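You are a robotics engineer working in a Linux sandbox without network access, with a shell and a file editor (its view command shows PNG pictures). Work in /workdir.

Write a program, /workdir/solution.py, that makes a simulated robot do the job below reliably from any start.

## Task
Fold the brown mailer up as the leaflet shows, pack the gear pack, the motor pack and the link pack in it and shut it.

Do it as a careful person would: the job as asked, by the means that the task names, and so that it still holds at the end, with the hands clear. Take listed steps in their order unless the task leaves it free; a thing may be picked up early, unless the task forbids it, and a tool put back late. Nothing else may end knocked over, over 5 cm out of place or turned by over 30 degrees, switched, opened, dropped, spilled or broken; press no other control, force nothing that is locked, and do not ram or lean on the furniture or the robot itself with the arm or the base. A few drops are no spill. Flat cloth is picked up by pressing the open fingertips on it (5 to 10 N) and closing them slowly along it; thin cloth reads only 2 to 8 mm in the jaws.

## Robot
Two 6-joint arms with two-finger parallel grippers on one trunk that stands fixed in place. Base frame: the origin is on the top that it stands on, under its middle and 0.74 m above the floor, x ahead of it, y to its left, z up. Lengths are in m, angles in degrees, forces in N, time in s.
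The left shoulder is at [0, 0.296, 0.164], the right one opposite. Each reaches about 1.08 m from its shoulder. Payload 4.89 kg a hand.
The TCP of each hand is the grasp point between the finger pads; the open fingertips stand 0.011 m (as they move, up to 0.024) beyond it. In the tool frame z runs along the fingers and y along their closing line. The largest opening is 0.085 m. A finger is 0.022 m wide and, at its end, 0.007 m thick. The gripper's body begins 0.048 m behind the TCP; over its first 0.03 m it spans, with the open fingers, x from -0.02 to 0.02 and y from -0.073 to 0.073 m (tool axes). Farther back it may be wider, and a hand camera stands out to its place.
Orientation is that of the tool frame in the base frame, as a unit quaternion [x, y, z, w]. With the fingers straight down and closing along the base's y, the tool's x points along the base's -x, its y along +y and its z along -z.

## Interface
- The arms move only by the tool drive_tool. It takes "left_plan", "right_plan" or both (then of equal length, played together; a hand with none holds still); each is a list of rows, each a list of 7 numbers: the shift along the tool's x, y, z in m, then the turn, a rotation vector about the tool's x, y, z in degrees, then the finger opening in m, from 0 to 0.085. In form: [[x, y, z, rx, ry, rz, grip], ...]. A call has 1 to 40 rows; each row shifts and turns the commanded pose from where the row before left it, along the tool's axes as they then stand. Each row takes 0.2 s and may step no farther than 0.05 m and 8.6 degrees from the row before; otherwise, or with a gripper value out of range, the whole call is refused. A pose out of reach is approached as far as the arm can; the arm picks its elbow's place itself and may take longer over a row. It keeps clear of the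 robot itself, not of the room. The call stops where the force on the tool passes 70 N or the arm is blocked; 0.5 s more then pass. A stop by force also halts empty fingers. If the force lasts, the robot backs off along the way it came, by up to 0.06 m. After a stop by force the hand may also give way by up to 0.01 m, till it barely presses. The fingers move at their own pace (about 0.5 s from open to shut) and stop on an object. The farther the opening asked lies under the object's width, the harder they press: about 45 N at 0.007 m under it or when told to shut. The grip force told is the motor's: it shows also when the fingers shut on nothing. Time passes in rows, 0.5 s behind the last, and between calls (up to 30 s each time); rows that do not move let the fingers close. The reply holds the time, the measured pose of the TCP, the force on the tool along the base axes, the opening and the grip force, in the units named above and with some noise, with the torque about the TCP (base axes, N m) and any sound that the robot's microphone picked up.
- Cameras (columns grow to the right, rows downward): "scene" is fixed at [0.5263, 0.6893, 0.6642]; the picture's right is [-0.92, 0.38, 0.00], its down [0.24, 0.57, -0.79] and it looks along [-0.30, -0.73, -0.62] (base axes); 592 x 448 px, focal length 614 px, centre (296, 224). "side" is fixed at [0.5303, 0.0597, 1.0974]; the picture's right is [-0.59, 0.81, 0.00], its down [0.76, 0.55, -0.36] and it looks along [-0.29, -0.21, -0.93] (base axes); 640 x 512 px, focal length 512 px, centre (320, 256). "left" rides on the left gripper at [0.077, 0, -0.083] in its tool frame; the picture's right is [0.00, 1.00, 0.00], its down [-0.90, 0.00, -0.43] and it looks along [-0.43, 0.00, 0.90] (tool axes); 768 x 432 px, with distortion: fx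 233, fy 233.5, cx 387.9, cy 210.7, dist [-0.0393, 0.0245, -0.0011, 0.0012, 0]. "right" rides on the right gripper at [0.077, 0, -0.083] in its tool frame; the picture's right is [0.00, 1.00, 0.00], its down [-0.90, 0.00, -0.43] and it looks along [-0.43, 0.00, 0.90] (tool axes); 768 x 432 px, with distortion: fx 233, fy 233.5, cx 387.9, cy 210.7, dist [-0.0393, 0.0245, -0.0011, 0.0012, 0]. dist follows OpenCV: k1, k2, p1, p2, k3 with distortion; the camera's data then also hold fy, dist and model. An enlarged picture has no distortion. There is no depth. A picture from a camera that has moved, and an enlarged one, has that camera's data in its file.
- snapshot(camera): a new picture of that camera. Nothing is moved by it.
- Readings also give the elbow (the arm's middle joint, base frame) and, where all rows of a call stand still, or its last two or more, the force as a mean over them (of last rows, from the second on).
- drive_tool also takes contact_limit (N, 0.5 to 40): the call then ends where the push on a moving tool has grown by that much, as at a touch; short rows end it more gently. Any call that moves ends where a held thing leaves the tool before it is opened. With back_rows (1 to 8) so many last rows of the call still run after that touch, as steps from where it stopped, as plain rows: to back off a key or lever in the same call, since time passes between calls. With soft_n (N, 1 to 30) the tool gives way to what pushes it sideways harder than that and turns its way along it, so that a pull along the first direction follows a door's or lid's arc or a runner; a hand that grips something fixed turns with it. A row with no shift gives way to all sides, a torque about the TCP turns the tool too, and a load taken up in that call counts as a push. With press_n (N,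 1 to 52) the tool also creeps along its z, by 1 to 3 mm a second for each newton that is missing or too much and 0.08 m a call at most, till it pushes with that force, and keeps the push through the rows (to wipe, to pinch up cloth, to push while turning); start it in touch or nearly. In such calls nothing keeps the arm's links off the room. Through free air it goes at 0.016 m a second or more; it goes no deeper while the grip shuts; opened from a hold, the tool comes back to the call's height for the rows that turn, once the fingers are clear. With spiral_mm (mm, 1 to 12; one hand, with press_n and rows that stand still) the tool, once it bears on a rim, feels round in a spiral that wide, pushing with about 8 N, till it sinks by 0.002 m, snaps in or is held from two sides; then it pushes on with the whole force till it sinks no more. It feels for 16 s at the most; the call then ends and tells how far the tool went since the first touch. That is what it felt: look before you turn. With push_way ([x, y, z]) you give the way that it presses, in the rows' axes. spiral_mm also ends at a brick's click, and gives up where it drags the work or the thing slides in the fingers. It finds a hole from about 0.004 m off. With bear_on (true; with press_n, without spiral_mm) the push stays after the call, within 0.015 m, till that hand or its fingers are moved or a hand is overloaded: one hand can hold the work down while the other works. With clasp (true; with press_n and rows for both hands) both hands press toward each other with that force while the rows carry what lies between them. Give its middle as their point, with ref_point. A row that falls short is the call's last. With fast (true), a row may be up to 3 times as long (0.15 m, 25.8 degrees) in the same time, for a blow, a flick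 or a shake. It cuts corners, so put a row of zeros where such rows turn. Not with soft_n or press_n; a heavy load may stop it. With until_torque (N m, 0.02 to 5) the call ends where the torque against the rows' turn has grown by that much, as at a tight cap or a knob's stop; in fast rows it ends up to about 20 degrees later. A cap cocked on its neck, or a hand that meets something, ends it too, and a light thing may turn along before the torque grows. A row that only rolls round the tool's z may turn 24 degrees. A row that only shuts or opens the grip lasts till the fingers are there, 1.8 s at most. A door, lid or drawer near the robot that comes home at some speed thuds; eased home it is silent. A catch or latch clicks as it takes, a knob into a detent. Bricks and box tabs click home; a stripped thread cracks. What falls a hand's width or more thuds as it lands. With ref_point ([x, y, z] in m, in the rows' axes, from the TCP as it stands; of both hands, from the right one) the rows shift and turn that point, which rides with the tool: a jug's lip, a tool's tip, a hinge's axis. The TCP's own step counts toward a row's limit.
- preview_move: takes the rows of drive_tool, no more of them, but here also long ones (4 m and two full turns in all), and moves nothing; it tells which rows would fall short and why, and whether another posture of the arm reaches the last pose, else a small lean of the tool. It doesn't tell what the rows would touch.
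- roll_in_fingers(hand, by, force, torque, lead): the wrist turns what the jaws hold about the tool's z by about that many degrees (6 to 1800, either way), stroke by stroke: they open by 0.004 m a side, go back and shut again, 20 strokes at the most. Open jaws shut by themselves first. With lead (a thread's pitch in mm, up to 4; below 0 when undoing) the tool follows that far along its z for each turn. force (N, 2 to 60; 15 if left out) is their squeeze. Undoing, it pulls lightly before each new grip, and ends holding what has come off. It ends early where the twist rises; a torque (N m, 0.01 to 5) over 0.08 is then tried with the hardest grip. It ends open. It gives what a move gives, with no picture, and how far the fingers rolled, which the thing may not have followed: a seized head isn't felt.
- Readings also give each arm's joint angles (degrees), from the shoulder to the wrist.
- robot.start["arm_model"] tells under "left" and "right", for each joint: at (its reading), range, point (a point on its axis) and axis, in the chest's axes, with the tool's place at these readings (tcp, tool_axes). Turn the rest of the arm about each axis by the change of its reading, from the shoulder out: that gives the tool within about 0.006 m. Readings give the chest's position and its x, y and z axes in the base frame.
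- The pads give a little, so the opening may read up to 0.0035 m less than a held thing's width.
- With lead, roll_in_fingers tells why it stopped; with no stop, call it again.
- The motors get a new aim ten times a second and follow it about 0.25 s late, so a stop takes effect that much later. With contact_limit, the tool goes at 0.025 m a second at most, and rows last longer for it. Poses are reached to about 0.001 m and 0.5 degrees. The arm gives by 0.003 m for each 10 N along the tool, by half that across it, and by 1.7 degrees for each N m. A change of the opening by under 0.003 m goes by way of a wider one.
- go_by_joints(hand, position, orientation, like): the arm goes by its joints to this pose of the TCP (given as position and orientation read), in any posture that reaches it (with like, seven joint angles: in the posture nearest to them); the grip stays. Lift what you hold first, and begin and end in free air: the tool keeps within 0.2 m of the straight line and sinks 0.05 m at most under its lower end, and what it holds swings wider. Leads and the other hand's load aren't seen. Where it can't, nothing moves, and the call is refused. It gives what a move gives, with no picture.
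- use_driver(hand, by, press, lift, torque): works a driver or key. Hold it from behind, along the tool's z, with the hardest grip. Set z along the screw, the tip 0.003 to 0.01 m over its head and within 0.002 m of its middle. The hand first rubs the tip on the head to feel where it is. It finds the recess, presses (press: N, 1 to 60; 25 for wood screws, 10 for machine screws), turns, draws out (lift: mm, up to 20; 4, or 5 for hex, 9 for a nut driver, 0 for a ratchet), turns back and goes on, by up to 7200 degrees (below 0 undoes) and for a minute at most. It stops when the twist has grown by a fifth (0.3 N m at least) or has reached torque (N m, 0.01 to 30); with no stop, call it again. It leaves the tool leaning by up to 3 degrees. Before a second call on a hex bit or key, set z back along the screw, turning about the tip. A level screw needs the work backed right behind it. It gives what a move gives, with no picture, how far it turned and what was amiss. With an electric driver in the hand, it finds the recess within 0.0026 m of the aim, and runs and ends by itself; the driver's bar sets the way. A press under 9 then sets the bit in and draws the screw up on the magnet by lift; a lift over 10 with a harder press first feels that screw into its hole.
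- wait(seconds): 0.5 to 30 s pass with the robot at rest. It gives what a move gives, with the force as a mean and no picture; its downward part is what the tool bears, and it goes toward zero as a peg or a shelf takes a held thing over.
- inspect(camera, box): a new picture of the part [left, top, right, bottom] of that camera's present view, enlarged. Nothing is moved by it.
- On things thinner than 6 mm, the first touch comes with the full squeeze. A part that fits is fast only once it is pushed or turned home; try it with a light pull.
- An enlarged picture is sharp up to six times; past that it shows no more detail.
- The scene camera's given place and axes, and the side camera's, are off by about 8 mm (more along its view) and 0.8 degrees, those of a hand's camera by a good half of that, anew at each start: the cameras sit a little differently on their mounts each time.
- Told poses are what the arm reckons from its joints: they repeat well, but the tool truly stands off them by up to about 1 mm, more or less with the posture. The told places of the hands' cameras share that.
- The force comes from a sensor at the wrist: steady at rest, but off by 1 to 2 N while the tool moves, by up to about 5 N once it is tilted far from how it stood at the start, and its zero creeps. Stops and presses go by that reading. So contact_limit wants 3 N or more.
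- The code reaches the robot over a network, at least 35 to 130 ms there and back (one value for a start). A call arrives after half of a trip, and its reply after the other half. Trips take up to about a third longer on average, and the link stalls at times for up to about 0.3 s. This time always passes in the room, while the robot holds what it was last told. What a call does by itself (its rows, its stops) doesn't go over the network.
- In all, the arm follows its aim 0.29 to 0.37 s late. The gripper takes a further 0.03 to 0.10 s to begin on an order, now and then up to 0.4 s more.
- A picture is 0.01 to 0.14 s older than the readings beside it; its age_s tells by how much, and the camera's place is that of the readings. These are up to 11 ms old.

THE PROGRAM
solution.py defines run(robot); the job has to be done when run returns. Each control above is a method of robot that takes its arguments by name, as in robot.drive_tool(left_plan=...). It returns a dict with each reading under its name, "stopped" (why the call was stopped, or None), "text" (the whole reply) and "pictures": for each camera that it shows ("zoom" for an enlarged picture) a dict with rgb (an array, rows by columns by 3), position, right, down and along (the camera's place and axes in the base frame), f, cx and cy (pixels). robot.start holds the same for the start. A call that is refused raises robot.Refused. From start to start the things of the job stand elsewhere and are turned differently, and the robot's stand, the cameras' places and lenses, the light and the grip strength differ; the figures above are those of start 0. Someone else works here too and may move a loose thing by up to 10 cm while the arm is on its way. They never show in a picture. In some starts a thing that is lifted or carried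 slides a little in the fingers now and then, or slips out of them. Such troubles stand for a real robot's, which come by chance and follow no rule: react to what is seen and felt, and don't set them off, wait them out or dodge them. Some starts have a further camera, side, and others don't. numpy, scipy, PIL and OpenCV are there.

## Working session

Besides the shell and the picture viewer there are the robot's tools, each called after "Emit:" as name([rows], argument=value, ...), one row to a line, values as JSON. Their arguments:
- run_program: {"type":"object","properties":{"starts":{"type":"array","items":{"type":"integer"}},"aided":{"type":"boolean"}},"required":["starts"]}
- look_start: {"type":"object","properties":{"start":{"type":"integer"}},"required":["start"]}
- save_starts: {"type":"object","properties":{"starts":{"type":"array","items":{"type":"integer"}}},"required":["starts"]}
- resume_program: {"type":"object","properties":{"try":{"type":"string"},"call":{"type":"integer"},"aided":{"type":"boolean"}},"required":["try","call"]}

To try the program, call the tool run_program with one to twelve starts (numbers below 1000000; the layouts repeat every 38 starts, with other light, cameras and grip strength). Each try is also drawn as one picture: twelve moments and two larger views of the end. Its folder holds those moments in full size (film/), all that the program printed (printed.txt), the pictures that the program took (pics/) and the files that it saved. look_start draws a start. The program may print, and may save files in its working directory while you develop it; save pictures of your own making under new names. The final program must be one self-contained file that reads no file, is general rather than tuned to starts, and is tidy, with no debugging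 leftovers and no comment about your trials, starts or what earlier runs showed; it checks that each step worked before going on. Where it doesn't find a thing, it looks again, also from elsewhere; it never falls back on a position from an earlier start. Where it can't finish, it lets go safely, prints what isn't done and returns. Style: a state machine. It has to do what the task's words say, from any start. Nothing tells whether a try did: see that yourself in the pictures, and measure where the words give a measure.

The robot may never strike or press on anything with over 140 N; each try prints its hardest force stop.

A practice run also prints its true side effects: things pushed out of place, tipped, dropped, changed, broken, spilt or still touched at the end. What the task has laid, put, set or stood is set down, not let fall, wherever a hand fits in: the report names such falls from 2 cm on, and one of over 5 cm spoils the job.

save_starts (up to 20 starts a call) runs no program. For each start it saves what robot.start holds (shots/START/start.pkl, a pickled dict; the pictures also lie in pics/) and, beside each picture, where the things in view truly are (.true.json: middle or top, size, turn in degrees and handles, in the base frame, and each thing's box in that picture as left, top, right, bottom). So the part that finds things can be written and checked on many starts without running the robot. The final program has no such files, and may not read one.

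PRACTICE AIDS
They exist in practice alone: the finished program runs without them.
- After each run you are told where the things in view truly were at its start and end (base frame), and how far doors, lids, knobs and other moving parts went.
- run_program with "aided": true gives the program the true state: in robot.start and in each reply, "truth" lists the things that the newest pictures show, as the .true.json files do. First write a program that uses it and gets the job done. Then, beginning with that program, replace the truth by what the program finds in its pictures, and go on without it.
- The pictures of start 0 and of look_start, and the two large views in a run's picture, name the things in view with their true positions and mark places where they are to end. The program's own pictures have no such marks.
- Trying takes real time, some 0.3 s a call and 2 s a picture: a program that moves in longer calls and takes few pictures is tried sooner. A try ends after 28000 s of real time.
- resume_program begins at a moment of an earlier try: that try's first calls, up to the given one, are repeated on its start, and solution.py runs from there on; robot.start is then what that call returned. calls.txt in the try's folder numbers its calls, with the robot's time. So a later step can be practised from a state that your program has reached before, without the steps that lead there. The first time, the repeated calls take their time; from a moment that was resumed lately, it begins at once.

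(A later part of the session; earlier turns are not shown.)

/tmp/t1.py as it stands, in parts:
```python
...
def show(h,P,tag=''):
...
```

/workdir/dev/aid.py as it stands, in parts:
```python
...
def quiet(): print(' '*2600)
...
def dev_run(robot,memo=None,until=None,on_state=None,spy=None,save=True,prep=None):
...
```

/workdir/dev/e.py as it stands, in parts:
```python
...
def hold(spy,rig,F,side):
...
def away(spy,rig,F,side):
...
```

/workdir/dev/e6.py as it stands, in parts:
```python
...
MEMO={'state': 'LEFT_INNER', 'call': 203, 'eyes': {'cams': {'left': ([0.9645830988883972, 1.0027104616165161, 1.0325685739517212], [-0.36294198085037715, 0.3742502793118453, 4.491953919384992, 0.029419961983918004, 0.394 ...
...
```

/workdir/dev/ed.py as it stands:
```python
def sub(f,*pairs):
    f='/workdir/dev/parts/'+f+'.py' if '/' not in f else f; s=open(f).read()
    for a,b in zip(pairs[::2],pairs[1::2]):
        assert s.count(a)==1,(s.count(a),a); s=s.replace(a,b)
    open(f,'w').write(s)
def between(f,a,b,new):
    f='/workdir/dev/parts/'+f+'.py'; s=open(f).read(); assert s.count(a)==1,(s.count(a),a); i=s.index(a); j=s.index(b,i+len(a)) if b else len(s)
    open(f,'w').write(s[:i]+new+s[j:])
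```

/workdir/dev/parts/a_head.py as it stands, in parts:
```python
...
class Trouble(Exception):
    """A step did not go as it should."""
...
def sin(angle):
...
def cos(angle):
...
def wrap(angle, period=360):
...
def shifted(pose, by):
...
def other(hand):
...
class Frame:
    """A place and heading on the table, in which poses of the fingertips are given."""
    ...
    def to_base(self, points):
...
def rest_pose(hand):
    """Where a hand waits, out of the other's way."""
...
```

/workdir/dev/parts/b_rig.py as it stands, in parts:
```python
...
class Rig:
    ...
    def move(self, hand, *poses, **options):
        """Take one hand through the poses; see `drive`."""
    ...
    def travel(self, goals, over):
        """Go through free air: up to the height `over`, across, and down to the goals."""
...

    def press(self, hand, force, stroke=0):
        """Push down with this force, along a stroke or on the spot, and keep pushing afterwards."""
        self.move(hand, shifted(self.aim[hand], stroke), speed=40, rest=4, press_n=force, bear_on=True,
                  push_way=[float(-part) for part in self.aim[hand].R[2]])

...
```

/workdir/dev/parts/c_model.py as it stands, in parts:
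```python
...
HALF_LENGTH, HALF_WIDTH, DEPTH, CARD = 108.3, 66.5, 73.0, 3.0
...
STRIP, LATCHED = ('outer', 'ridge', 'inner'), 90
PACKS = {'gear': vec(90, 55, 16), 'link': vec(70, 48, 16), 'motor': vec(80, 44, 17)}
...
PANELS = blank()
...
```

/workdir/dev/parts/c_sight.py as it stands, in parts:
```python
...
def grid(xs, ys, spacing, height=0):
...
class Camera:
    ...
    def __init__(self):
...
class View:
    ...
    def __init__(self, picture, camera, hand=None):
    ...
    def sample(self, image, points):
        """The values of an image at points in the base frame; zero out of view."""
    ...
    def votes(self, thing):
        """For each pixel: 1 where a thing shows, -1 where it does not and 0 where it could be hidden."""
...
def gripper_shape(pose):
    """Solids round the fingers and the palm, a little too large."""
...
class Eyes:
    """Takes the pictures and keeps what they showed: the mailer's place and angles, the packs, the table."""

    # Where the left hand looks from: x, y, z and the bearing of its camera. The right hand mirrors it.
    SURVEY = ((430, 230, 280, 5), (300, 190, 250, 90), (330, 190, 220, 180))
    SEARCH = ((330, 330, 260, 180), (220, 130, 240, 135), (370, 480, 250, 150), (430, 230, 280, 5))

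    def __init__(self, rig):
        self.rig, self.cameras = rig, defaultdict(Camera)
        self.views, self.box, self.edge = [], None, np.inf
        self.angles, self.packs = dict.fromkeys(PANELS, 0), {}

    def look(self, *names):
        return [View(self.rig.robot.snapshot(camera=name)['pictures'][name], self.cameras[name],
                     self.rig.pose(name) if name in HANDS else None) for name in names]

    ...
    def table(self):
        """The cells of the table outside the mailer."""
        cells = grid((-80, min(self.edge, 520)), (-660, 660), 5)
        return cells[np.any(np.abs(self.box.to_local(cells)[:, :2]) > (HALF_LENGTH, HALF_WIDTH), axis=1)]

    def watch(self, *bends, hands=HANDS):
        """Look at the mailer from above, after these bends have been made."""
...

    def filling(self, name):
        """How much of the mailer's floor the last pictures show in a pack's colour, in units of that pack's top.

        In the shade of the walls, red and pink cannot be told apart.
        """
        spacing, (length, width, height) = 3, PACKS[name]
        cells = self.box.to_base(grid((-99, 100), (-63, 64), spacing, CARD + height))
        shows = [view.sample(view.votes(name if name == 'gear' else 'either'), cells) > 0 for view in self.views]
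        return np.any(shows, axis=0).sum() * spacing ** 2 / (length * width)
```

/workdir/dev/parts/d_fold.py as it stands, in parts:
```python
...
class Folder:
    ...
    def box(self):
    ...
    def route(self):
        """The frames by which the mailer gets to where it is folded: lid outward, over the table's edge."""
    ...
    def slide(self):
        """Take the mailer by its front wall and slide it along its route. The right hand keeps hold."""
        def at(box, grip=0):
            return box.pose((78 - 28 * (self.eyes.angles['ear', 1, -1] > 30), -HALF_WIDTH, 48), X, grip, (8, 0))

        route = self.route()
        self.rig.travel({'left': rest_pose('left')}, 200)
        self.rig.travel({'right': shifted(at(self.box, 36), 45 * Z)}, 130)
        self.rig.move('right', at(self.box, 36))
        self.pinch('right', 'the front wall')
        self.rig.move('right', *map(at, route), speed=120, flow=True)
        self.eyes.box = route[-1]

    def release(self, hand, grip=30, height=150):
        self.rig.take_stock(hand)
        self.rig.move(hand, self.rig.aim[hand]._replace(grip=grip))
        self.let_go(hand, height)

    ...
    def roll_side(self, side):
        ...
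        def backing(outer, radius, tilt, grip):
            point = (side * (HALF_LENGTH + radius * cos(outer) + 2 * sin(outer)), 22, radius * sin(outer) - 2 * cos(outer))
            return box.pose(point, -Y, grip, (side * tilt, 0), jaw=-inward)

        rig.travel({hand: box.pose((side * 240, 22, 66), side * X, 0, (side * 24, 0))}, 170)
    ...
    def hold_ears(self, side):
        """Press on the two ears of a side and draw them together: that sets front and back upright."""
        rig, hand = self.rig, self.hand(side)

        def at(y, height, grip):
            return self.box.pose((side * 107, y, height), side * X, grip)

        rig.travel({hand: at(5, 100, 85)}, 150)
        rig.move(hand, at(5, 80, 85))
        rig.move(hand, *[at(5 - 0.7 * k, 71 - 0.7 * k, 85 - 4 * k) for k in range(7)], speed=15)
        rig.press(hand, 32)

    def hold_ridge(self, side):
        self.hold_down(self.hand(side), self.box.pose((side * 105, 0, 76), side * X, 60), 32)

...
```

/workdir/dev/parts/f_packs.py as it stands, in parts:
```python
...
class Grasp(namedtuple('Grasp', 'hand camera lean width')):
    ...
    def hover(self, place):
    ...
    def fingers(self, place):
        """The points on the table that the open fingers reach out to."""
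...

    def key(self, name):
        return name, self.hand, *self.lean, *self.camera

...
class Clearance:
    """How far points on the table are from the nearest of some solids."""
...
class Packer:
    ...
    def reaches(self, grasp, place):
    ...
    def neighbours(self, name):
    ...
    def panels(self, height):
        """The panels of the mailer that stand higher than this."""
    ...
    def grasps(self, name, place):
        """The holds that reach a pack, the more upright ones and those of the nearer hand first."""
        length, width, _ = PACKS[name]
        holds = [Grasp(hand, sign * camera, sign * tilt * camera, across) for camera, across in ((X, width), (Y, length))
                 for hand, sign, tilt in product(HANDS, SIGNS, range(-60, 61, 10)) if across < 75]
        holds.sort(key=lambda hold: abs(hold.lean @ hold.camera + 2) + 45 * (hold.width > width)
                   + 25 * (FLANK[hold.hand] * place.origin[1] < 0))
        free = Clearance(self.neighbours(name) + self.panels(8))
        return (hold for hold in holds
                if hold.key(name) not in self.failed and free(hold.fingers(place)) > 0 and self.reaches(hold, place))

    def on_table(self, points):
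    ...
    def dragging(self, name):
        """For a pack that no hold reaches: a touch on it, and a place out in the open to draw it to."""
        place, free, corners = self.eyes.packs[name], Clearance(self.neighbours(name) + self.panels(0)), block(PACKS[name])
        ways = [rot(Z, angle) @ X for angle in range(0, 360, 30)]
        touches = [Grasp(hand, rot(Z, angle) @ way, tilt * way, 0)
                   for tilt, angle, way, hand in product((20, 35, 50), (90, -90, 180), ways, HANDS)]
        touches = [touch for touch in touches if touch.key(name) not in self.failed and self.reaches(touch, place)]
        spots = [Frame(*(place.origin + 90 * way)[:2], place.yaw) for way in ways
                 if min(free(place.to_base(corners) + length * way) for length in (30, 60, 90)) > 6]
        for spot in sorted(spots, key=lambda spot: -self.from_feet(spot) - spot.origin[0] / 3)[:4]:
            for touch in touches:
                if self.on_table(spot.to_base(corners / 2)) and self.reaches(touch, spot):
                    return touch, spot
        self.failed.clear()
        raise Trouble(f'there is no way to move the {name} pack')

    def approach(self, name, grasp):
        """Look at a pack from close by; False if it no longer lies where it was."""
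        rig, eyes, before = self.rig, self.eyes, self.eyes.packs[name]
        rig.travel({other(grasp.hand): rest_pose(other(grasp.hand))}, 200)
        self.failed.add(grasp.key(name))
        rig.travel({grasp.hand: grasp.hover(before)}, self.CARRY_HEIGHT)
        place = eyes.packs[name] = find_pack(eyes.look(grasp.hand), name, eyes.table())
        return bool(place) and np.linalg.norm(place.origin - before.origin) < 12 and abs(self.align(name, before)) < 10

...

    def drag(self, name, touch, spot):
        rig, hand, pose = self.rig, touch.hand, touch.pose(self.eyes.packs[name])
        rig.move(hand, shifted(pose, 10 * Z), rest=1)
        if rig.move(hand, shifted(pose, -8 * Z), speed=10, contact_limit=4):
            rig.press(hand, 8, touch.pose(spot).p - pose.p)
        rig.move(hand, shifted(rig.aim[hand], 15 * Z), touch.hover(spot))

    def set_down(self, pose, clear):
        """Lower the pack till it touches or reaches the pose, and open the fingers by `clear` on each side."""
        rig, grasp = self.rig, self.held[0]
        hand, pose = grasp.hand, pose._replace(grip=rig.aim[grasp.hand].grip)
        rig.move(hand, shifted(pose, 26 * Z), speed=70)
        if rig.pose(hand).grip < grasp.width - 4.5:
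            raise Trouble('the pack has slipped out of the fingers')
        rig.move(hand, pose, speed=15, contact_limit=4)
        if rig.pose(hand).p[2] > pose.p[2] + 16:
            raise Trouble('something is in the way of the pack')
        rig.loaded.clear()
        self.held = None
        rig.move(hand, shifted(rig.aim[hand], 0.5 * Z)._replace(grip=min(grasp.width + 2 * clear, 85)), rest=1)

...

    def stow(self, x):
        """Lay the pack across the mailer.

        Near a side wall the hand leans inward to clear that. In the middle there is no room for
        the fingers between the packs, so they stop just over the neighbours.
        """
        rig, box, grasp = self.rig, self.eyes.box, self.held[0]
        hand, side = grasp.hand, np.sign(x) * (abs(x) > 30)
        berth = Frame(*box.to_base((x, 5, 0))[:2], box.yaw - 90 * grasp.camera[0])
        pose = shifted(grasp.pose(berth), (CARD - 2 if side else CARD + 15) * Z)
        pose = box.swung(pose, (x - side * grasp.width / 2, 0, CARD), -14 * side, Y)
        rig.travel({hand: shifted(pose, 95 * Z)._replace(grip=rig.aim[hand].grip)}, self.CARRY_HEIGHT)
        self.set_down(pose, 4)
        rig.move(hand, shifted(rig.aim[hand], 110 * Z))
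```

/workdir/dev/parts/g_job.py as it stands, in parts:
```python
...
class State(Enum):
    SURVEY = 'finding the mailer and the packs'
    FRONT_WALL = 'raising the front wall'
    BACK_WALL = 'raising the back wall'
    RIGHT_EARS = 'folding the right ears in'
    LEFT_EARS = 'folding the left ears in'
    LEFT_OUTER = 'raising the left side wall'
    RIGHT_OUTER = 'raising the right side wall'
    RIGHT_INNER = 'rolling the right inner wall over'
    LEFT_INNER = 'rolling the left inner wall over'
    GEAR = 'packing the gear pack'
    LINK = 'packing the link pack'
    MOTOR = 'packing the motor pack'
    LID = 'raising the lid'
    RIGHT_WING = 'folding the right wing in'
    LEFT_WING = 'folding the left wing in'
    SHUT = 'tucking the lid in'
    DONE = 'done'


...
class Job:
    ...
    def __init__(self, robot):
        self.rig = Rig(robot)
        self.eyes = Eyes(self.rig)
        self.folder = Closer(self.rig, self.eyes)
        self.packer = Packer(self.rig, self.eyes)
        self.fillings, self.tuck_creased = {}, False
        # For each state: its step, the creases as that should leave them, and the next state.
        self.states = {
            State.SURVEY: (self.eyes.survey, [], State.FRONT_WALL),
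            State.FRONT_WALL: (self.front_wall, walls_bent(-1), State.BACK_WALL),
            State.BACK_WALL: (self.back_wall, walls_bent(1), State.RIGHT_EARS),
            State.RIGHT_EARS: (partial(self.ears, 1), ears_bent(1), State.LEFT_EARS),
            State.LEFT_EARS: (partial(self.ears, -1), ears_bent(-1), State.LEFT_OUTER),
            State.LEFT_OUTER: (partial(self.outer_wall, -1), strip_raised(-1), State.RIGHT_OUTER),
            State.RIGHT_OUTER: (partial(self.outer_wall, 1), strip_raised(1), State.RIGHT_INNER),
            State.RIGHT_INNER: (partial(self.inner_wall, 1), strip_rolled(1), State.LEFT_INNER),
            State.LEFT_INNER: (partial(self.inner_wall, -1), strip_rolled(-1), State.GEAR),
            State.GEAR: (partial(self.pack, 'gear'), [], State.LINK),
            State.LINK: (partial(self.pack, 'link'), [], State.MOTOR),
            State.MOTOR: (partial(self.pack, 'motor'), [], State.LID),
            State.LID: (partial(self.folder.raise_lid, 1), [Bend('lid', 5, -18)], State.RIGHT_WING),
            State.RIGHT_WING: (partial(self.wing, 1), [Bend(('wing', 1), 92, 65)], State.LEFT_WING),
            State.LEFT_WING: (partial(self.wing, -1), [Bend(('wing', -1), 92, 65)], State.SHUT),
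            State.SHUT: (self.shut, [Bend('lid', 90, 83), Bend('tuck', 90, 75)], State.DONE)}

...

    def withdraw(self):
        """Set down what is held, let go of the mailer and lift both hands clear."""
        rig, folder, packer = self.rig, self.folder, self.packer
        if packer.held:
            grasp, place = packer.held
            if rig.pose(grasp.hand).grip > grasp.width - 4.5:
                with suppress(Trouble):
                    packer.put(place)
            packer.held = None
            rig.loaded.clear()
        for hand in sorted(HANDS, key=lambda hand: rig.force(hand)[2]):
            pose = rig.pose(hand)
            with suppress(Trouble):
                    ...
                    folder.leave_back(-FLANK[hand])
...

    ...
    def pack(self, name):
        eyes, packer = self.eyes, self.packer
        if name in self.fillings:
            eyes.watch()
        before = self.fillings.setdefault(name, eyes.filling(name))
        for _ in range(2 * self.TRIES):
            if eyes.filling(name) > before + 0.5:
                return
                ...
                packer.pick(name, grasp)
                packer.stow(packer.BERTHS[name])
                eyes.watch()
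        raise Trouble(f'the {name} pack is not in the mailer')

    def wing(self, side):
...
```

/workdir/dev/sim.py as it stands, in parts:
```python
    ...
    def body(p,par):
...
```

```bash
cd /workdir && for r in 028_start43 028_start47 028_start63 030_start93 030_start44; do echo $r; sed 's/ *$//' runs/$r/printed.txt | grep -A11 -m1 '== RIGHT_INNER' | tail -9 | sed 's/stopped in row \([0-9]*\) (\([a-z]*\) hand): the held thing left the tool[^|]*/LEFT\1 /' | cut -c1-150; done; for r in runs/028_* runs/030_*; do grep ' hold_ears ' $r/printed.txt | head -5| tail -n +3 | sed 's/stopped in row \([0-9]*\) (\([a-z]*\) hand): the held thing left the tool[^|]*/LEFT\1 /' | awk '{printf "%s %s %s; ",$4,$5,$6}'; echo; done
```

```text
028_start43
138 275s hold_ears L(-106.8,2.0,70.4) F(0,2,8) w60   | brown(327,0,2,-90,0) LFE=88 LOW=33 FW=91 LBE=86 BW=90
139 277s hold_ears L(-107.2,14.6,60.4) F(0,4,9) w63   | brown(317,-1,2,-89,0) LOW=31 FW=92 LBE=86 BW=91
140 279s roll_side R(239.5,28.1,66.4) F(-0,0,-0) w0   | ROW=45 LLW=-1
141 281s roll_side R(227.9,28.7,58.0) F(1,0,-1) w52   | LBE=87
142 284s roll_side R(85.9,31.6,64.5) F(2,-1,2) w53   | LOW=32 RFE=90 RIW=36 RWT=61 ROW=90 RBE=90
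143 286s roll_side R(96.3,31.1,16.9) F(-2,-1,1) w28   | brown(317,0,2,-89,0) LOW=35 RIW=99 RWT=64
144 288s roll_side R(105.0,31.5,16.4) F(-7,-2,0) w10   | brown(316,1,2,-89,0) LFE=89 LBE=89 RIW=117
145 289s roll_side R(105.3,32.4,16.9) F(-1,-1,0) w14   | RIW=115 RWT=62
146 291s roll_side R(105.4,31.5,39.7) F(-3,1,-1) w14   | RIW=118 RWT=57
028_start47
151 318s hold_ears L(-107.0,2.5,71.1) F(-0,-1,1) w64 LEFT9 | brown(328,-1,2,-90,0) LOW=38 FW=91 LBE=86 BW=88
152 320s hold_ears L(-107.2,2.2,69.5) F(1,1,10) w60   | LOW=37 BW=91
153 323s hold_ears L(-106.6,2.5,67.5) F(1,-3,30) w65   | LOW=35 LBE=88 BW=92
154 325s roll_side R(238.5,18.3,66.9) F(0,1,-1) w0   | ROW=45
155 327s roll_side R(227.0,18.7,58.8) F(0,0,-1) w53   |
156 330s roll_side R(85.9,18.3,65.2) F(3,0,4) w55   | RFE=90 ROW=90 RWT=57 RIW=38 RBE=90
157 333s roll_side R(96.2,19.2,23.6) F(1,1,-1) w28 LEFT7 | brown(328,0,2,-90,0) LFE=89 BW=91 RWT=63 RIW=109
158 334s roll_side R(97.2,20.3,16.7) F(-0,1,-1) w27   | RWT=62 RIW=108
159 336s roll_side R(104.6,20.7,16.3) F(-4,1,-1) w9   | RWT=62 RIW=118
028_start63
159 343s hold_ears L(-105.7,3.7,69.6) F(0,0,8) w63   | brown(327,1,2,-89,0) LFE=88 LOW=42 FW=90 LBE=88 BW=91
160 345s hold_ears L(-106.1,13.8,58.6) F(-0,1,12) w67   | brown(319,0,2,-88,0) FW=92 BW=92
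161 347s roll_side R(241.0,24.0,66.7) F(-1,-0,0) w0   | FW=91 ROW=45 LLW=-1 BW=91
162 349s roll_side R(228.6,24.0,58.2) F(-1,0,0) w52   |
163 352s roll_side R(87.1,27.7,64.5) F(1,-0,3) w53   | RFE=90 RIW=40 RWT=57 ROW=90 RBE=90
164 355s roll_side R(96.2,27.4,17.8) F(-3,-0,3) w28   | RIW=64 RWT=98
165 357s roll_side R(104.9,28.3,18.2) F(1,-1,7) w10   | brown(318,-1,2,-88,0) RIW=110 RWT=69
166 358s roll_side R(103.6,27.8,16.3) F(-0,-0,-0) w13   |
167 360s roll_side R(103.7,27.8,38.6) F(-1,-2,-1) w13   |
030_start93
155 332s hold_ears L(-106.0,2.7,70.8) F(-0,-1,3) w62 LEFT9 | FW=90 LOW=36 BW=88
156 334s hold_ears L(-105.9,4.6,69.4) F(-0,5,12) w59   | brown(325,-2,2,-90,0) FW=91 LOW=31 BW=90
157 336s hold_ears L(-105.5,5.1,60.9) F(1,1,14) w78   | brown(324,-2,2,-90,0) LFE=88 FW=92 LOW=20 LBE=85 BW=91
158 338s roll_side R(239.9,24.1,65.6) F(0,2,1) w0   | LOW=18 ROW=45 LLW=-1
159 339s roll_side R(228.3,24.6,57.5) F(1,3,1) w53   | LOW=17
160 343s roll_side R(86.6,24.7,63.7) F(3,3,4) w55   | LBE=86 RFE=90 RIW=38 RWT=59 ROW=90 RBE=90
161 345s roll_side R(96.1,24.1,16.2) F(-2,1,0) w28   | LOW=24 RIW=99 RWT=63
162 347s roll_side R(104.6,24.0,16.0) F(0,0,0) w9   | LOW=26 RIW=117
163 348s roll_side R(104.0,24.0,16.0) F(-1,-0,-1) w14   | RIW=114 RWT=62
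030_start44
153 320s hold_ears L(-106.9,0.9,69.6) F(0,1,11) w62   | FW=92 LFE=88 LOW=40 LBE=86 BW=90
154 322s hold_ears L(-106.9,1.4,68.8) F(-3,-2,32) w65   | LOW=36 BW=91
155 324s roll_side R(240.3,20.9,66.2) F(-0,0,0) w0   | ROW=45 LBE=87
156 325s roll_side R(228.5,21.0,57.6) F(-0,1,0) w52   |
157 328s roll_side R(87.0,22.0,64.9) F(0,2,6) w55   | RFE=90 RIW=40 RWT=55 ROW=90 RBE=90 LBE=88
158 331s roll_side R(96.1,21.5,16.4) F(-1,-0,-0) w28   | RIW=100 RWT=63 LFE=90
159 333s roll_side R(104.9,21.8,16.3) F(-3,-1,0) w9   | RIW=117
160 334s roll_side R(104.4,21.9,16.3) F(-1,-0,-0) w14   | RIW=114
161 336s roll_side R(103.9,21.6,38.7) F(-2,0,0) w14   | RWT=61 LBE=89
L(-105.9,1.0,69.9) F(0,1,7) w62; L(-105.5,1.4,68.2) F(-2,-1,32) w66; 
L(-106.2,-1.3,70.0) F(1,-1,13) w61; L(-106.2,-2.3,68.8) F(-2,-6,31) w64; 
L(-106.6,1.3,70.0) F(1,1,7) w61; L(-106.2,1.9,68.6) F(-2,-2,31) w66; 
L(-106.8,2.0,70.4) F(0,2,8) w60; L(-107.2,14.6,60.4) F(0,4,9) w63; 
L(-107.0,2.5,71.1) F(-0,-1,1) w64; L(-107.2,2.2,69.5) F(1,1,10) w60; L(-106.6,2.5,67.5) F(1,-3,30) w65; 
L(-105.7,1.2,69.6) F(-0,-0,10) w61; L(-105.8,-0.3,67.6) F(-1,-7,29) w66; 
L(-105.7,3.7,69.6) F(0,0,8) w63; L(-106.1,13.8,58.6) F(-0,1,12) w67; 
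L(-107.1,1.5,69.7) F(1,0,11) w61; L(-106.7,0.3,68.4) F(-2,-4,29) w64; 
L(-104.9,0.3,69.3) F(-2,1,6) w61; L(-105.0,0.4,67.8) F(-3,-4,31) w64; 
L(-106.1,0.5,69.6) F(1,0,8) w61; L(-105.5,0.5,68.2) F(-3,-3,31) w66; 
L(-105.2,2.1,70.2) F(-0,2,8) w60; L(-105.6,1.7,68.2) F(-3,-4,31) w65; 
L(-105.8,0.4,69.4) F(-0,1,9) w61; L(-105.6,0.5,68.6) F(-4,-2,32) w64; 
L(-106.0,1.2,69.1) F(-1,0,13) w61; L(-105.9,0.3,68.1) F(-0,-5,30) w64; 
L(-106.9,0.9,69.6) F(0,1,11) w62; L(-106.9,1.4,68.8) F(-3,-2,32) w65; 
L(-106.5,0.2,69.9) F(1,1,7) w61; L(-106.2,0.7,68.7) F(-3,-3,31) w66; 
L(-106.7,0.7,69.2) F(0,1,10) w61; L(-106.3,-0.0,67.4) F(-2,-4,31) w64; 
L(-105.7,0.5,69.8) F(-0,2,11) w61; L(-105.3,-1.1,68.4) F(-3,-5,32) w65; 
L(-105.4,1.4,69.6) F(-1,0,8) w62; L(-105.3,1.3,68.6) F(-2,-6,32) w68; 
L(-107.4,1.9,70.2) F(2,1,9) w62; L(-106.7,2.5,69.1) F(0,-2,31) w67; 
L(-106.4,-0.1,69.1) F(0,-2,10) w60; L(-106.3,-9.5,69.8) F(-1,-1,3) w77; L(-106.3,-12.3,64.2) F(-0,-5,11) w62; 
L(-106.2,0.5,69.8) F(0,-0,6) w62; L(-105.6,1.1,67.2) F(-4,-5,31) w66; 
L(-106.0,2.7,70.8) F(-0,-1,3) w62; L(-105.9,4.6,69.4) F(-0,5,12) w59; L(-105.5,5.1,60.9) F(1,1,14) w78; 
```

```bash
cd /workdir && cp -r dev/parts /tmp/parts_030 && cat > /tmp/ed1.py <<'EOF'
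from ed import *
sub('d_fold',"        rig.press(hand, 32)\n","        rig.press(hand, 18)\n","side * X, 60), 32)","side * X, 60), 16)",
"""            point = (side * (HALF_LENGTH + radius * cos(outer) + 2 * sin(outer)), 22, radius * sin(outer) - 2 * cos(outer))
            return box.pose(point, -Y, grip, (side * tilt, 0), jaw=-inward)
""","""            skin = 2 + (self.eyes.angles['outer', -side] == LATCHED)
            out, up = radius * cos(outer) + skin * sin(outer), radius * sin(outer) - skin * cos(outer)
            return box.pose((side * (HALF_LENGTH + out), 22, up), -Y, grip, (side * tilt, 0), jaw=-inward)
""",
'''    def release(self, hand''','''    def out_of_place(self):
        goal = self.route()[-1]
        return (np.linalg.norm(self.box.origin - goal.origin) > 20 or abs(wrap(self.box.yaw - goal.yaw)) > 8
                or self.eyes.edge - self.box.origin[0] < 49)

    def release(self, hand''')
sub('c_sight',"""        self.angles, self.packs = dict.fromkeys(PANELS, 0), {}
""","""        self.angles, self.packs, self.contents = dict.fromkeys(PANELS, 0), {}, {}
""",
'''        """The cells of the table outside the mailer."""
        cells = grid((-80, min(self.edge, 520)), (-660, 660), 5)
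''','''        """The cells of the table, but for those between the mailer's walls."""
        cells = grid((-80, min(self.edge, 520)), (-660, 660), 5)
        if self.angles['wall', 1] < 45:
            return cells
''',
"    def __init__(self, rig):\n        self.rig, self.cameras","    CELL = 3\n\n    def __init__(self, rig):\n        self.rig, self.cameras",
"(430, 230, 280, 5))\n\n    CELL","(430, 230, 280, 5))\n    CELL")
s=open('dev/parts/c_sight.py').read()
s=s[:s.index('    def filling(self')]+'''    def look_in(self, hand):
        """Look straight down into the mailer, and keep the cells of its floor on which packs show.

        In the shade of the walls, red and pink cannot be told apart.
        """
        self.rig.travel({other(hand): rest_pose(other(hand))}, 200)
        self.rig.travel({hand: self.box.pose((0, 55, 150), -Y, 85)}, 160)
        view, cells = self.look(hand)[0], grid((-99, 100), (-63, 64), self.CELL, CARD + 16)
        self.contents = {kind: cells[view.sample(view.votes(kind), self.box.to_base(cells)) > 0]
                         for kind in ('gear', 'either')}

    def filling(self, name):
        """How much of the mailer's floor shows a pack's colour, in units of that pack's top."""
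        return len(self.contents[name if name == 'gear' else 'either']) * self.CELL ** 2 / PACKS[name][:2].prod()


'''
open('dev/parts/c_sight.py','w').write(s)
sub('f_packs','''    def key(self, name):''','''    def body(self, place):
        """Points round the hand and its camera."""
        pose = self.pose(place)
        return np.vstack([*gripper_shape(pose), pose.p + pose.R @ (100, 0, -96)])

    def key(self, name):''',
'''        free = Clearance(self.neighbours(name) + self.panels(8))
        return (hold for hold in holds
                if hold.key(name) not in self.failed and free(hold.fingers(place)) > 0 and self.reaches(hold, place))
''','''        free = Clearance(self.neighbours(name))
        return self.feasible(name, place, [hold for hold in holds if free(hold.fingers(place)) > 0])

    def feasible(self, name, place, holds):
        free = Clearance(self.panels(25))
        return (hold for hold in holds
                if hold.key(name) not in self.failed and free(hold.body(place)) > 0 and self.reaches(hold, place))
''',
"        touches = [touch for touch in touches if touch.key(name) not in self.failed and self.reaches(touch, place)]\n",
"        touches = list(self.feasible(name, place, touches))\n",
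'''    def drag(self, name, touch, spot):
        rig, hand, pose = self.rig, touch.hand, touch.pose(self.eyes.packs[name])
        rig.move(hand, shifted(pose, 10 * Z), rest=1)
        if rig.move(hand, shifted(pose, -8 * Z), speed=10, contact_limit=4):
            rig.press(hand, 8, touch.pose(spot).p - pose.p)
        rig.move(hand, shifted(rig.aim[hand], 15 * Z), touch.hover(spot))
''','''    def draw(self, hand, pose, stroke):
        """Feel down toward a pose for a pack's top, and draw the pack along with the fingertips."""
        if self.rig.move(hand, shifted(pose, -8 * Z), speed=10, contact_limit=4):
            self.rig.press(hand, 8, stroke)

    def drag(self, name, touch, spot):
        rig, hand, pose = self.rig, touch.hand, touch.pose(self.eyes.packs[name])
        rig.move(hand, shifted(pose, 10 * Z), rest=1)
        self.draw(hand, pose, touch.pose(spot).p - pose.p)
        rig.move(hand, shifted(rig.aim[hand], 15 * Z), touch.hover(spot))

    def stray(self):
        """A point on a pack that lies where a wing or the tuck flap comes down, and the way off that wall."""
        for cells, (way, limit) in product(self.eyes.contents.values(), ((X, 91), (-X, 91), (Y, 56))):
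            over = cells[cells @ way < -limit]
            if len(over) > 3:
                return cells[np.linalg.norm(cells - over[len(over) // 2], axis=1) < 55].mean(axis=0), way
        return None

    def nudge(self, hand, point, way):
        x, y = np.clip(point[:2], (-75, -42), (75, 42))
        pose = self.eyes.box.pose((x, y, point[2]), -Y, 0, (-x / 5, 0))
        self.rig.travel({hand: shifted(pose, 65 * Z)}, self.CARRY_HEIGHT)
        self.draw(hand, pose, self.eyes.box.R @ way * 18)
        self.rig.move(hand, shifted(self.rig.aim[hand], 90 * Z))
''',
"def set_down(self, pose, clear):","def set_down(self, pose, clear, leeway=18):",
"shifted(pose, 26 * Z), speed=70)","shifted(pose, (leeway + 8) * Z), speed=70)","pose.p[2] + 16:","pose.p[2] + leeway:",
'''    def stow(self, x):
''','''    def berth(self, name):
        """Where along the mailer a pack goes, and whether on top of others: only if no place is free."""
        length, width, _ = PACKS[name]
        taken = np.vstack(list(self.eyes.contents.values()))
        places = [self.BERTHS[name] + shift for shift in sorted(range(-120, 121, 2), key=abs)]
        places = [x for x in places if abs(x) + width / 2 < 85]
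        under = np.array([np.all(np.abs(taken[:, :2] - (x, 5)) < (width / 2 + 1, length / 2), axis=1).sum()
                          for x in places])
        return (places[np.argmax(under < 5)], False) if under.min() < 5 else (places[np.argmax(under)], True)

    def stow(self, x, on_top):
''',"self.set_down(pose, 4)","self.set_down(pose, 4, 38 if on_top else 18)")
sub('g_job',"    LID = 'raising the lid'\n","    TIDY = 'moving the packs off the walls'\n    LID = 'raising the lid'\n",
"'motor'), [], State.LID),\n","'motor'), [], State.TIDY),\n            State.TIDY: (self.tidy, [], State.LID),\n",
"""        if name in self.fillings:
            eyes.watch()
""","""        if name in self.fillings:
            eyes.watch()
        if name in self.fillings or not eyes.contents:
            eyes.look_in('right')
""","before + 0.5","before + 0.25",
"""                packer.stow(packer.BERTHS[name])
                eyes.watch()
        raise Trouble(f'the {name} pack is not in the mailer')
""","""                packer.stow(*packer.berth(name))
                eyes.look_in(grasp.hand)
        raise Trouble(f'the {name} pack is not in the mailer')

    def tidy(self):
        for _ in range(self.TRIES):
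            stray = self.packer.stray()
            if not stray:
                break
            self.packer.nudge(self.eyes.looking, *stray)
            self.eyes.watch()
            self.eyes.look_in('right')
""",
"""                    step()
""","""                    self.fetch_back()
                    step()
""",
'''    def withdraw(self):''','''    def fetch_back(self):
        """Slide the open mailer back to where the arms have room, should it have crept away."""
        if self.eyes.angles['wall', 1] > 60 and self.eyes.angles['lid'] < -20 and self.folder.out_of_place():
            self.folder.slide()
            self.folder.release('right')
            self.eyes.watch()

    def withdraw(self):''')
sub('g_job',"self.packer.nudge(self.eyes.looking, *stray)","self.packer.nudge('right', *stray)")
sub('f_packs',"        self.rig.travel({hand: shifted(pose, 65 * Z)}","        self.rig.make_way(hand)\n        self.rig.travel({hand: shifted(pose, 65 * Z)}",
"        rig.travel({other(grasp.hand): rest_pose(other(grasp.hand))}, 200)\n","        rig.make_way(grasp.hand)\n")
sub('c_sight',"        self.rig.travel({other(hand): rest_pose(other(hand))}, 200)\n","        self.rig.make_way(hand)\n")
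sub('d_fold',"        self.rig.travel({'left': rest_pose('left')}, 200)\n","        self.rig.make_way('right')\n")
sub('b_rig','''    def press(self''','''    def make_way(self, hand):
        """Send the other hand to its resting place."""
        rest = rest_pose(other(hand))
        if np.linalg.norm(self.aim[other(hand)].p - rest.p) > 30:
            self.travel({other(hand): rest}, 200)

    def press(self''')
EOF
PYTHONPATH=dev python3 /tmp/ed1.py && dev/scan DONE 7 19 && dev/scanrep 7 19; sed -n '/== MOTOR/,/== RIGHT_WING/p' /tmp/scan/7.txt | grep -v '  pk' | cut -c1-200 | tail -16; grep -c slide /tmp/scan/7.txt
```

```text
7 LID 236 {'raising the lid: the mailer does not look as it should': 4}  | 19 LID 236 {'raising the lid: the mailer does not look as it should': 4}  | 
256 431s look_from L(-4.0,-243.7,290.0) F(-0,0,-0) w85 R(156.7,154.1,290.0) F(0,-0,-0) w85   | 
   SEE (322,1,268.1) q=0.11 err(117.9,-62.1,66.1) L=-50/1 RBE=83/90 RFE=84/90 RLW=-0/-33 LBE=83/90 LFE=84/90
Trouble with raising the lid: the mailer does not look as it should
259 432s release L(-4.0,-243.7,290.0) F(0,-0,-0) w85   | 
260 432s let_go L(-4.0,-243.7,300.0) F(0,-0,0) w85   | 
261 433s release R(156.7,154.1,290.0) F(0,-0,0) w85   | 
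262 434s let_go R(156.7,154.1,300.0) F(-0,0,0) w85   | 
263 434s look_from L(-4.0,-243.7,290.0) F(-0,0,-0) w85 R(156.7,154.1,290.0) F(0,-0,-0) w85   | 
   SEE (322,1,268.1) q=0.11 err(117.9,-62.1,66.1) L=-50/1 RBE=83/90 RFE=84/90 RLW=-0/-33 LBE=83/90 LFE=84/90
Trouble with raising the lid: the mailer does not look as it should
266 435s release L(-4.0,-243.7,290.0) F(0,-0,-0) w85   | 
267 436s let_go L(-4.0,-243.7,300.0) F(0,-0,0) w85   | 
268 436s release R(156.7,154.1,290.0) F(0,-0,0) w85   | 
269 437s let_go R(156.7,154.1,300.0) F(-0,0,0) w85   | 
Not done: raising the lid, folding the right wing in, folding the left wing in, tucking the lid in
END brown(454,-12,2,-158,0) gear (383,-20,11,112,0) motor(434,2,12,-63,0) link (485,19,11,118,0) FW=91 BW=91 L=1 TF=-1 LFE=90 LBE=90 LOW=90 LWT=90 LIW=90 RFE=90 RBE=90 ROW=90 RWT=90 RIW=90 RLW=-33
3
```

```bash
cd /workdir && cat > /tmp/ed1.py <<'EOF'
from ed import *
sub('g_job',"""            stray = self.packer.stray()
            if not stray:
                break
            self.packer.nudge('right', *stray)
            self.eyes.watch()
            self.eyes.look_in('right')
""","""            stray = self.packer.stray()
            if stray:
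                self.packer.nudge('right', *stray)
                self.eyes.look_in('right')
        self.eyes.watch()
""")
EOF
PYTHONPATH=dev python3 /tmp/ed1.py && python3 dev/lj.py 7 MOTOR DONE > /tmp/o.txt; sed -n '/== TIDY/,/== SHUT/p' /tmp/o.txt | cut -c1-230 | head -60; grep -n -B3 slide /tmp/scan/7.txt | cut -c1-150 | tail -8
```

```text
== TIDY 242
20 417s look_from L(-177.8,-36.3,220.0) F(0,0,-0) w85 R(180.9,-23.8,220.0) F(-0,0,0) w85   | 
   SEE (322,1,268.1) q=0.72 err(-0.2,-0.1,0.1) RBE=83/90 RFE=84/90 LBE=83/90 LFE=83/90
== LID 245
23 420s raise_lid R(189.0,162.6,150.4) F(-0,-0,0) w70   | 
24 422s raise_lid R(127.6,129.0,123.4) F(-0,-0,-0) w70   | 
25 423s pinch R(127.3,129.9,123.3) F(-0,0,-1) w2   | brown(322,2,2,-92,0) gear (320,-51,11,176,0) motor(324,4,12,-3,0) link (327,56,11,178,0) BW=88 L=-49
        pk 0 2.2 right pada|right lid wing 29.1, right padb|right lid wing 28.1  
26 427s raise_lid R(127.1,35.3,146.9) F(0,0,0) w2   | brown(324,0,2,-91,0) gear (317,-57,11,174,0) motor(319,-1,12,-4,0) link (321,53,11,178,0) BW=91 L=21
        pk 0 6.2 right pada|right lid wing 48.4, right padb|right lid wing 26.3, right linka|right lid wing 18.1, right linkb|right lid wing 27.8  
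27 430s raise_lid R(184.3,61.3,192.6) F(0,-0,0) w40   | brown(324,-1,2,-91,0) gear (319,-60,11,175,0) motor(320,-3,12,-3,0) link (320,51,11,178,0) L=8
        pk 0 5.8 right pada|right lid wing 22.6, right padb|right lid wing 23.8  
28 433s look_from L(-216.8,40.1,290.0) F(-0,0,0) w85 R(212.0,44.6,290.0) F(-0,0,0) w85   | 
   SEE (326,-1,269.3) q=0.73 err(-0.1,1.5,-0.1) FW=88/91 L=5/8 RBE=84/90 RFE=83/90 LBE=83/90 LFE=83/90
== RIGHT_WING 253
31 436s hold_lid L(-15.0,48.5,294.6) F(0,0,-0) w85   | 
32 437s hold_lid L(-15.0,53.0,244.8) F(0,0,-0) w85   | 
33 438s hold_lid L(-14.9,68.1,213.5) F(0,-0,-0) w14   | BW=89 L=3 TF=-1
34 440s pinch L(-15.0,68.0,213.6) F(0,-0,1) w2   | gear (319,-59,11,175,0) BW=88
        pk 0.7 0 left padb|tuck flap 11.1, left pada|tuck flap 11.1  
35 442s fold_wing R(181.7,123.0,156.5) F(-0,-0,-0) w0   | 
        pk 0.5 8.6 left pada|tuck flap 10.9, left padb|tuck flap 10.9  
36 443s fold_wing R(136.4,101.9,156.5) F(-0,-0,-0) w0   | 
        pk 0.3 6.4 left pada|tuck flap 10.9, left padb|tuck flap 10.9  
37 450s fold_wing R(62.3,18.1,156.6) F(3,-2,-1) w0   | brown(345,6,3,-91,1) gear (331,-57,12,177,1) motor(330,-2,13,1,1) link (321,52,14,-177,1) BW=90 L=9 TF=-9 RLW=150
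        pk 5.4 6.1 left pada|tuck flap 28.9, left padb|tuck flap 27.4, right pada|right lid wing 6.8  
38 452s fold_wing R(169.3,-29.2,156.5) F(0,0,0) w0   | brown(346,4,3,-91,1) gear (332,-60,12,177,1) motor(331,-4,12,1,1) link (322,50,12,-177,1) BW=91 L=7 RLW=86
        pk 3.4 7.7 left pada|tuck flap 27.0, left padb|tuck flap 28.3, right pada|right lid wing 3.3  
39 453s release L(-9.9,45.6,215.4) F(0,-0,-0) w40   | brown(347,4,2,-91,0) gear (332,-60,11,177,0) motor(331,-4,12,1,0) link (322,50,11,-177,0) L=8 TF=0
        pk 1.0 0 left pada|tuck flap 11.5, left padb|tuck flap 11.5  
40 454s let_go L(-9.9,45.6,298.0) F(-0,-0,0) w40   | 
41 458s look_from L(-210.3,20.7,290.0) F(0,-0,0) w85 R(218.3,27.4,290.0) F(0,0,-0) w85   | 
   SEE (347,4,269.1) q=0.80 err(-0.2,0.3,-0.0) RBE=84/90 RFE=83/90 RLW=91/86 LBE=84/90 LFE=83/90
== LEFT_WING 266
44 460s hold_lid R(14.8,34.7,292.9) F(0,0,-0) w85   | 
45 461s hold_lid R(14.8,42.2,243.5) F(0,0,-0) w85   | 
46 463s hold_lid R(14.8,68.1,213.5) F(-0,-0,-0) w14   | BW=89 L=3 TF=-1
47 464s pinch R(14.8,68.1,213.6) F(-0,-0,1) w2   | BW=88
        pk 0 0.7 right pada|tuck flap 10.9, right padb|tuck flap 10.9  
48 466s fold_wing L(-181.8,123.2,156.5) F(0,-0,-0) w0   | 
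        pk 9.8 0.6 right pada|tuck flap 11.2, right padb|tuck flap 11.2  
49 468s fold_wing L(-136.5,102.1,156.5) F(0,-0,-0) w0   | 
        pk 6.4 0.3 right pada|tuck flap 10.9, right padb|tuck flap 10.9  
50 475s fold_wing L(-62.8,20.8,156.5) F(-2,-3,-1) w0   | brown(365,-4,3,-91,1) gear (344,-62,14,179,1) motor(340,-7,13,-1,1) link (336,45,12,179,1) BW=89 L=9 TF=-8 LLW=150
        pk 6.2 5.5 right pada|tuck flap 51.0, right padb|tuck flap 51.9, left padb|left lid wing 5.1  
51 477s fold_wing L(-168.7,-26.8,156.5) F(-0,0,0) w0   | brown(366,-1,2,-91,1) gear (347,-58,12,178,1) motor(342,-3,12,-2,1) link (339,49,12,177,1) BW=91 L=5 TF=-7 LLW=86
        pk 7.7 3.3 right pada|tuck flap 20.8, right padb|tuck flap 20.8, left padb|left lid wing 3.4  
52 478s release R(10.3,48.1,215.4) F(-0,-0,-0) w40   | brown(366,-1,2,-91,0) gear (347,-58,11,178,0) motor(342,-3,12,-2,0) link (339,49,11,177,0) L=8 TF=0
        pk 0 1.0 right pada|tuck flap 11.1, right padb|tuck flap 11.2  
53 479s let_go R(10.3,48.1,298.0) F(0,0,0) w40   | 
54 482s look_from L(-216.5,22.4,290.0) F(-0,0,-0) w85 R(209.6,28.4,290.0) F(-0,0,0) w85   | 
   SEE (367,-1,269.3) q=0.78 err(-0.1,0.4,0.1) RBE=84/90 RFE=83/90 RLW=93/86 LBE=84/90 LFE=83/90 LLW=92/86
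== SHUT 279
37-   SEE (305,120,74.5) q=0.93 err(0.0,-0.2,0.0) FW=91/94 RFE=-48/-48 LFE=-48/-48
38-== BACK_WALL 31
39-32 44s make_way L(381.2,-138.8,320.0) F(-0,0,0) w85   | 
40:33 49s slide R(78.1,-66.7,93.0) F(-0,-0,-0) w36   | 
41:34 50s slide R(78.1,-66.7,48.0) F(-0,-0,-0) w36   | 
42-35 51s pinch R(78.0,-66.5,47.8) F(-0,0,-0) w2   | FW=90
43-        pk 0 0.4 right padb|front wall 11.3, right pada|front wall 11.2  
44:36 58s slide R(78.3,-66.6,47.9) F(0,0,-0) w2   | brown(325,0,2,-90,1) BW=-2 L=-5/workdir/dev/parts/f_packs.py:43: RuntimeWarning: overflow encountered in multiply
  self.gap = 3 * cv2.distanceTransform(free, cv2.DIST_L2, 5)
```

```bash
cd /workdir && cat > /tmp/ed1.py <<'EOF'
from ed import *
sub('f_packs',"3 * cv2.distanceTransform(free, cv2.DIST_L2, 5)","3 * cv2.distanceTransform(free, cv2.DIST_L2, 5).clip(0, 600)")
EOF
PYTHONPATH=dev python3 /tmp/ed1.py; dev/mk 030_start46 LEFT_INNER <<'EOF'
def run(robot):
    def prep(job,spy):
        P=job.packer; rig=job.rig; stow=P.stow; drops=[(84,-12,80,0),(-12,-30,80,20)]
        def stow2(x,top):
            print('   BERTH',x,top)
            if not drops: return stow(x,top)
            x,y,z,a=drops.pop(0); g=P.held[0]; b=job.eyes.box
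            pose=shifted(g.pose(Frame(*b.to_base((x,y,0))[:2],b.yaw-90*g.camera[0]+a)),z*Z)._replace(grip=rig.aim[g.hand].grip)
            rig.travel({g.hand:pose},135); rig.loaded.clear(); rig.move(g.hand,pose._replace(grip=80),rest=2); P.held=None
            raise Trouble('test drop')
        P.stow=stow2; li=job.eyes.look_in
        def li2(h): li(h); print('   IN',{k:(len(v),v[:,:2].min(0),v[:,:2].max(0)) for k,v in job.eyes.contents.items() if len(v)},P.stray())
        job.eyes.look_in=li2
    try: dev_run(robot,MEMO,'LID',prep=prep)
    finally: quiet()
EOF
```

```text
1880 solution.py
call 203
```

Emit:
resume_program(try="030_start46", call=203, aided=true)

```text
start 46: the program ran to its end; ended at 588 s after 124 calls; force stops 0; side effects: order gears was dropped, not set down; order links was dropped, not set down; gear pack was let fall 6 cm into its place; link pack was let fall 7 cm into its place; picture: runs/032_start46/film.png
truly, at the start (base frame, m): brown mailer middle [0.3, -0.008, 0.002], turned 98.0 degrees; gear pack middle [0.182, -0.288, 0.008], turned -31.0 degrees; brown mailer inside top [0.296, -0.008, 0.003], turned 98.0 degrees; motor pack middle [0.338, 0.365, 0.009], turned -65.0 degrees; link pack middle [0.193, 0.296, 0.008], turned 171.0 degrees; brown mailer right front ear middle [0.381, 0.141, 0.002], turned to -0.0 degrees (shut 90.0, open 0.0); brown mailer left front ear middle [0.42, -0.127, 0.002], turned to -0.0 degrees (shut 90.0, open 0.0); brown mailer front wall middle [0.402, 0.007, 0.002], turned to 0.0 degrees (shut 90.0, open 0.0); brown mailer right inner wall middle [0.268, 0.214, 0.002], turned to 0.0 degrees (shut 90.0, open 0.0); brown mailer right wall top middle [0.274,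 0.175, 0.002], turned to 0.0 degrees (shut 90.0, open 0.0); brown mailer left outer wall middle [0.321, -0.151, 0.002], turned to 0.0 degrees (shut 90.0, open 0.0); brown mailer right outer wall middle [0.279, 0.136, 0.002], turned to -0.0 degrees (shut 90.0, open 0.0); brown mailer left wall top middle [0.327, -0.191, 0.002], turned to 0.0 degrees (shut 90.0, open 0.0); brown mailer left inner wall middle [0.333, -0.229, 0.002], turned to 0.0 degrees (shut 90.0, open 0.0)
truly, at the end (base frame, m): brown mailer middle [0.336, 0.012, 0.002], turned -89.0 degrees; gear pack middle [0.33, -0.051, 0.022], turned -1.0 degrees; brown mailer inside top [0.34, 0.012, 0.003], turned -89.0 degrees; motor pack middle [0.339, -0.013, 0.012], turned 0.0 degrees; link pack middle [0.308, 0.035, 0.011], turned 179.0 degrees; brown mailer left wall top middle [0.335, 0.117, 0.074], turned to 92.4 degrees (shut 90.0, open 0.0); brown mailer right wall top middle [0.337, -0.093, 0.075], turned to 88.1 degrees (shut 90.0, open 0.0); brown mailer left front ear middle [0.3, 0.117, 0.036], turned to 89.6 degrees (shut 90.0, open 0.0); brown mailer left lid wing middle [0.459, 0.138, 0.116], turned to 0.1 degrees (shut 90.0, open 0.0); brown mailer left outer wall middle [0.335, 0.121, 0.038], turned to 89.6 degrees (shut 90.0, open 0.0); brown mailer left inner wall middle [0.335, 0.113, 0.038], turned to 87.0 degrees (shut 90.0, open 0.0); brown mailer right lid wing middle [0.461, -0.111, 0.116], turned to 0.2 degrees (shut 90.0, open 0.0); brown mailer right front ear middle [0.302, -0.093, 0.036], turned to 89.6 degrees (shut 90.0, open 0.0); brown mailer right outer wall middle [0.337, -0.096, 0.038], turned to 89.6 degrees (shut 90.0, open 0.0); brown mailer right inner wall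 middle [0.337, -0.089, 0.039], turned to 91.4 degrees (shut 90.0, open 0.0); brown mailer left back ear middle [0.375, 0.118, 0.039], turned to 89.6 degrees (shut 90.0, open 0.0)
truly, parts that move: brown mailer right front ear turns from 90 (shut) to 0 (open) degrees: -0 at the start, -0 to 90 on the way, 89.6 at the end; brown mailer left front ear turns from 90 (shut) to 0 (open) degrees: -0 at the start, -0 to 90 on the way, 89.6 at the end; brown mailer front wall turns from 90 (shut) to 0 (open) degrees: 0 at the start, 0 to 91 on the way, 91 at the end; brown mailer right inner wall turns from 90 (shut) to 0 (open) degrees: 0 at the start, 0 to 92.2 on the way, 91.4 at the end; brown mailer right wall top turns from 90 (shut) to 0 (open) degrees: 0 at the start, 0 to 89 on the way, 88.1 at the end; brown mailer left outer wall turns from 90 (shut) to 0 (open) degrees: 0 at the start, 0 to 90.3 on the way, 89.6 at the end; brown mailer right outer wall turns from 90 (shut) to 0 (open) degrees: -0 at the start, -0 to 90.3 on the way, 89.6 at the end; brown mailer left wall top turns from 90 (shut) to 0 (open) degrees: 0 at the start, 0 to 92.8 on the way, 92.4 at the end
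```

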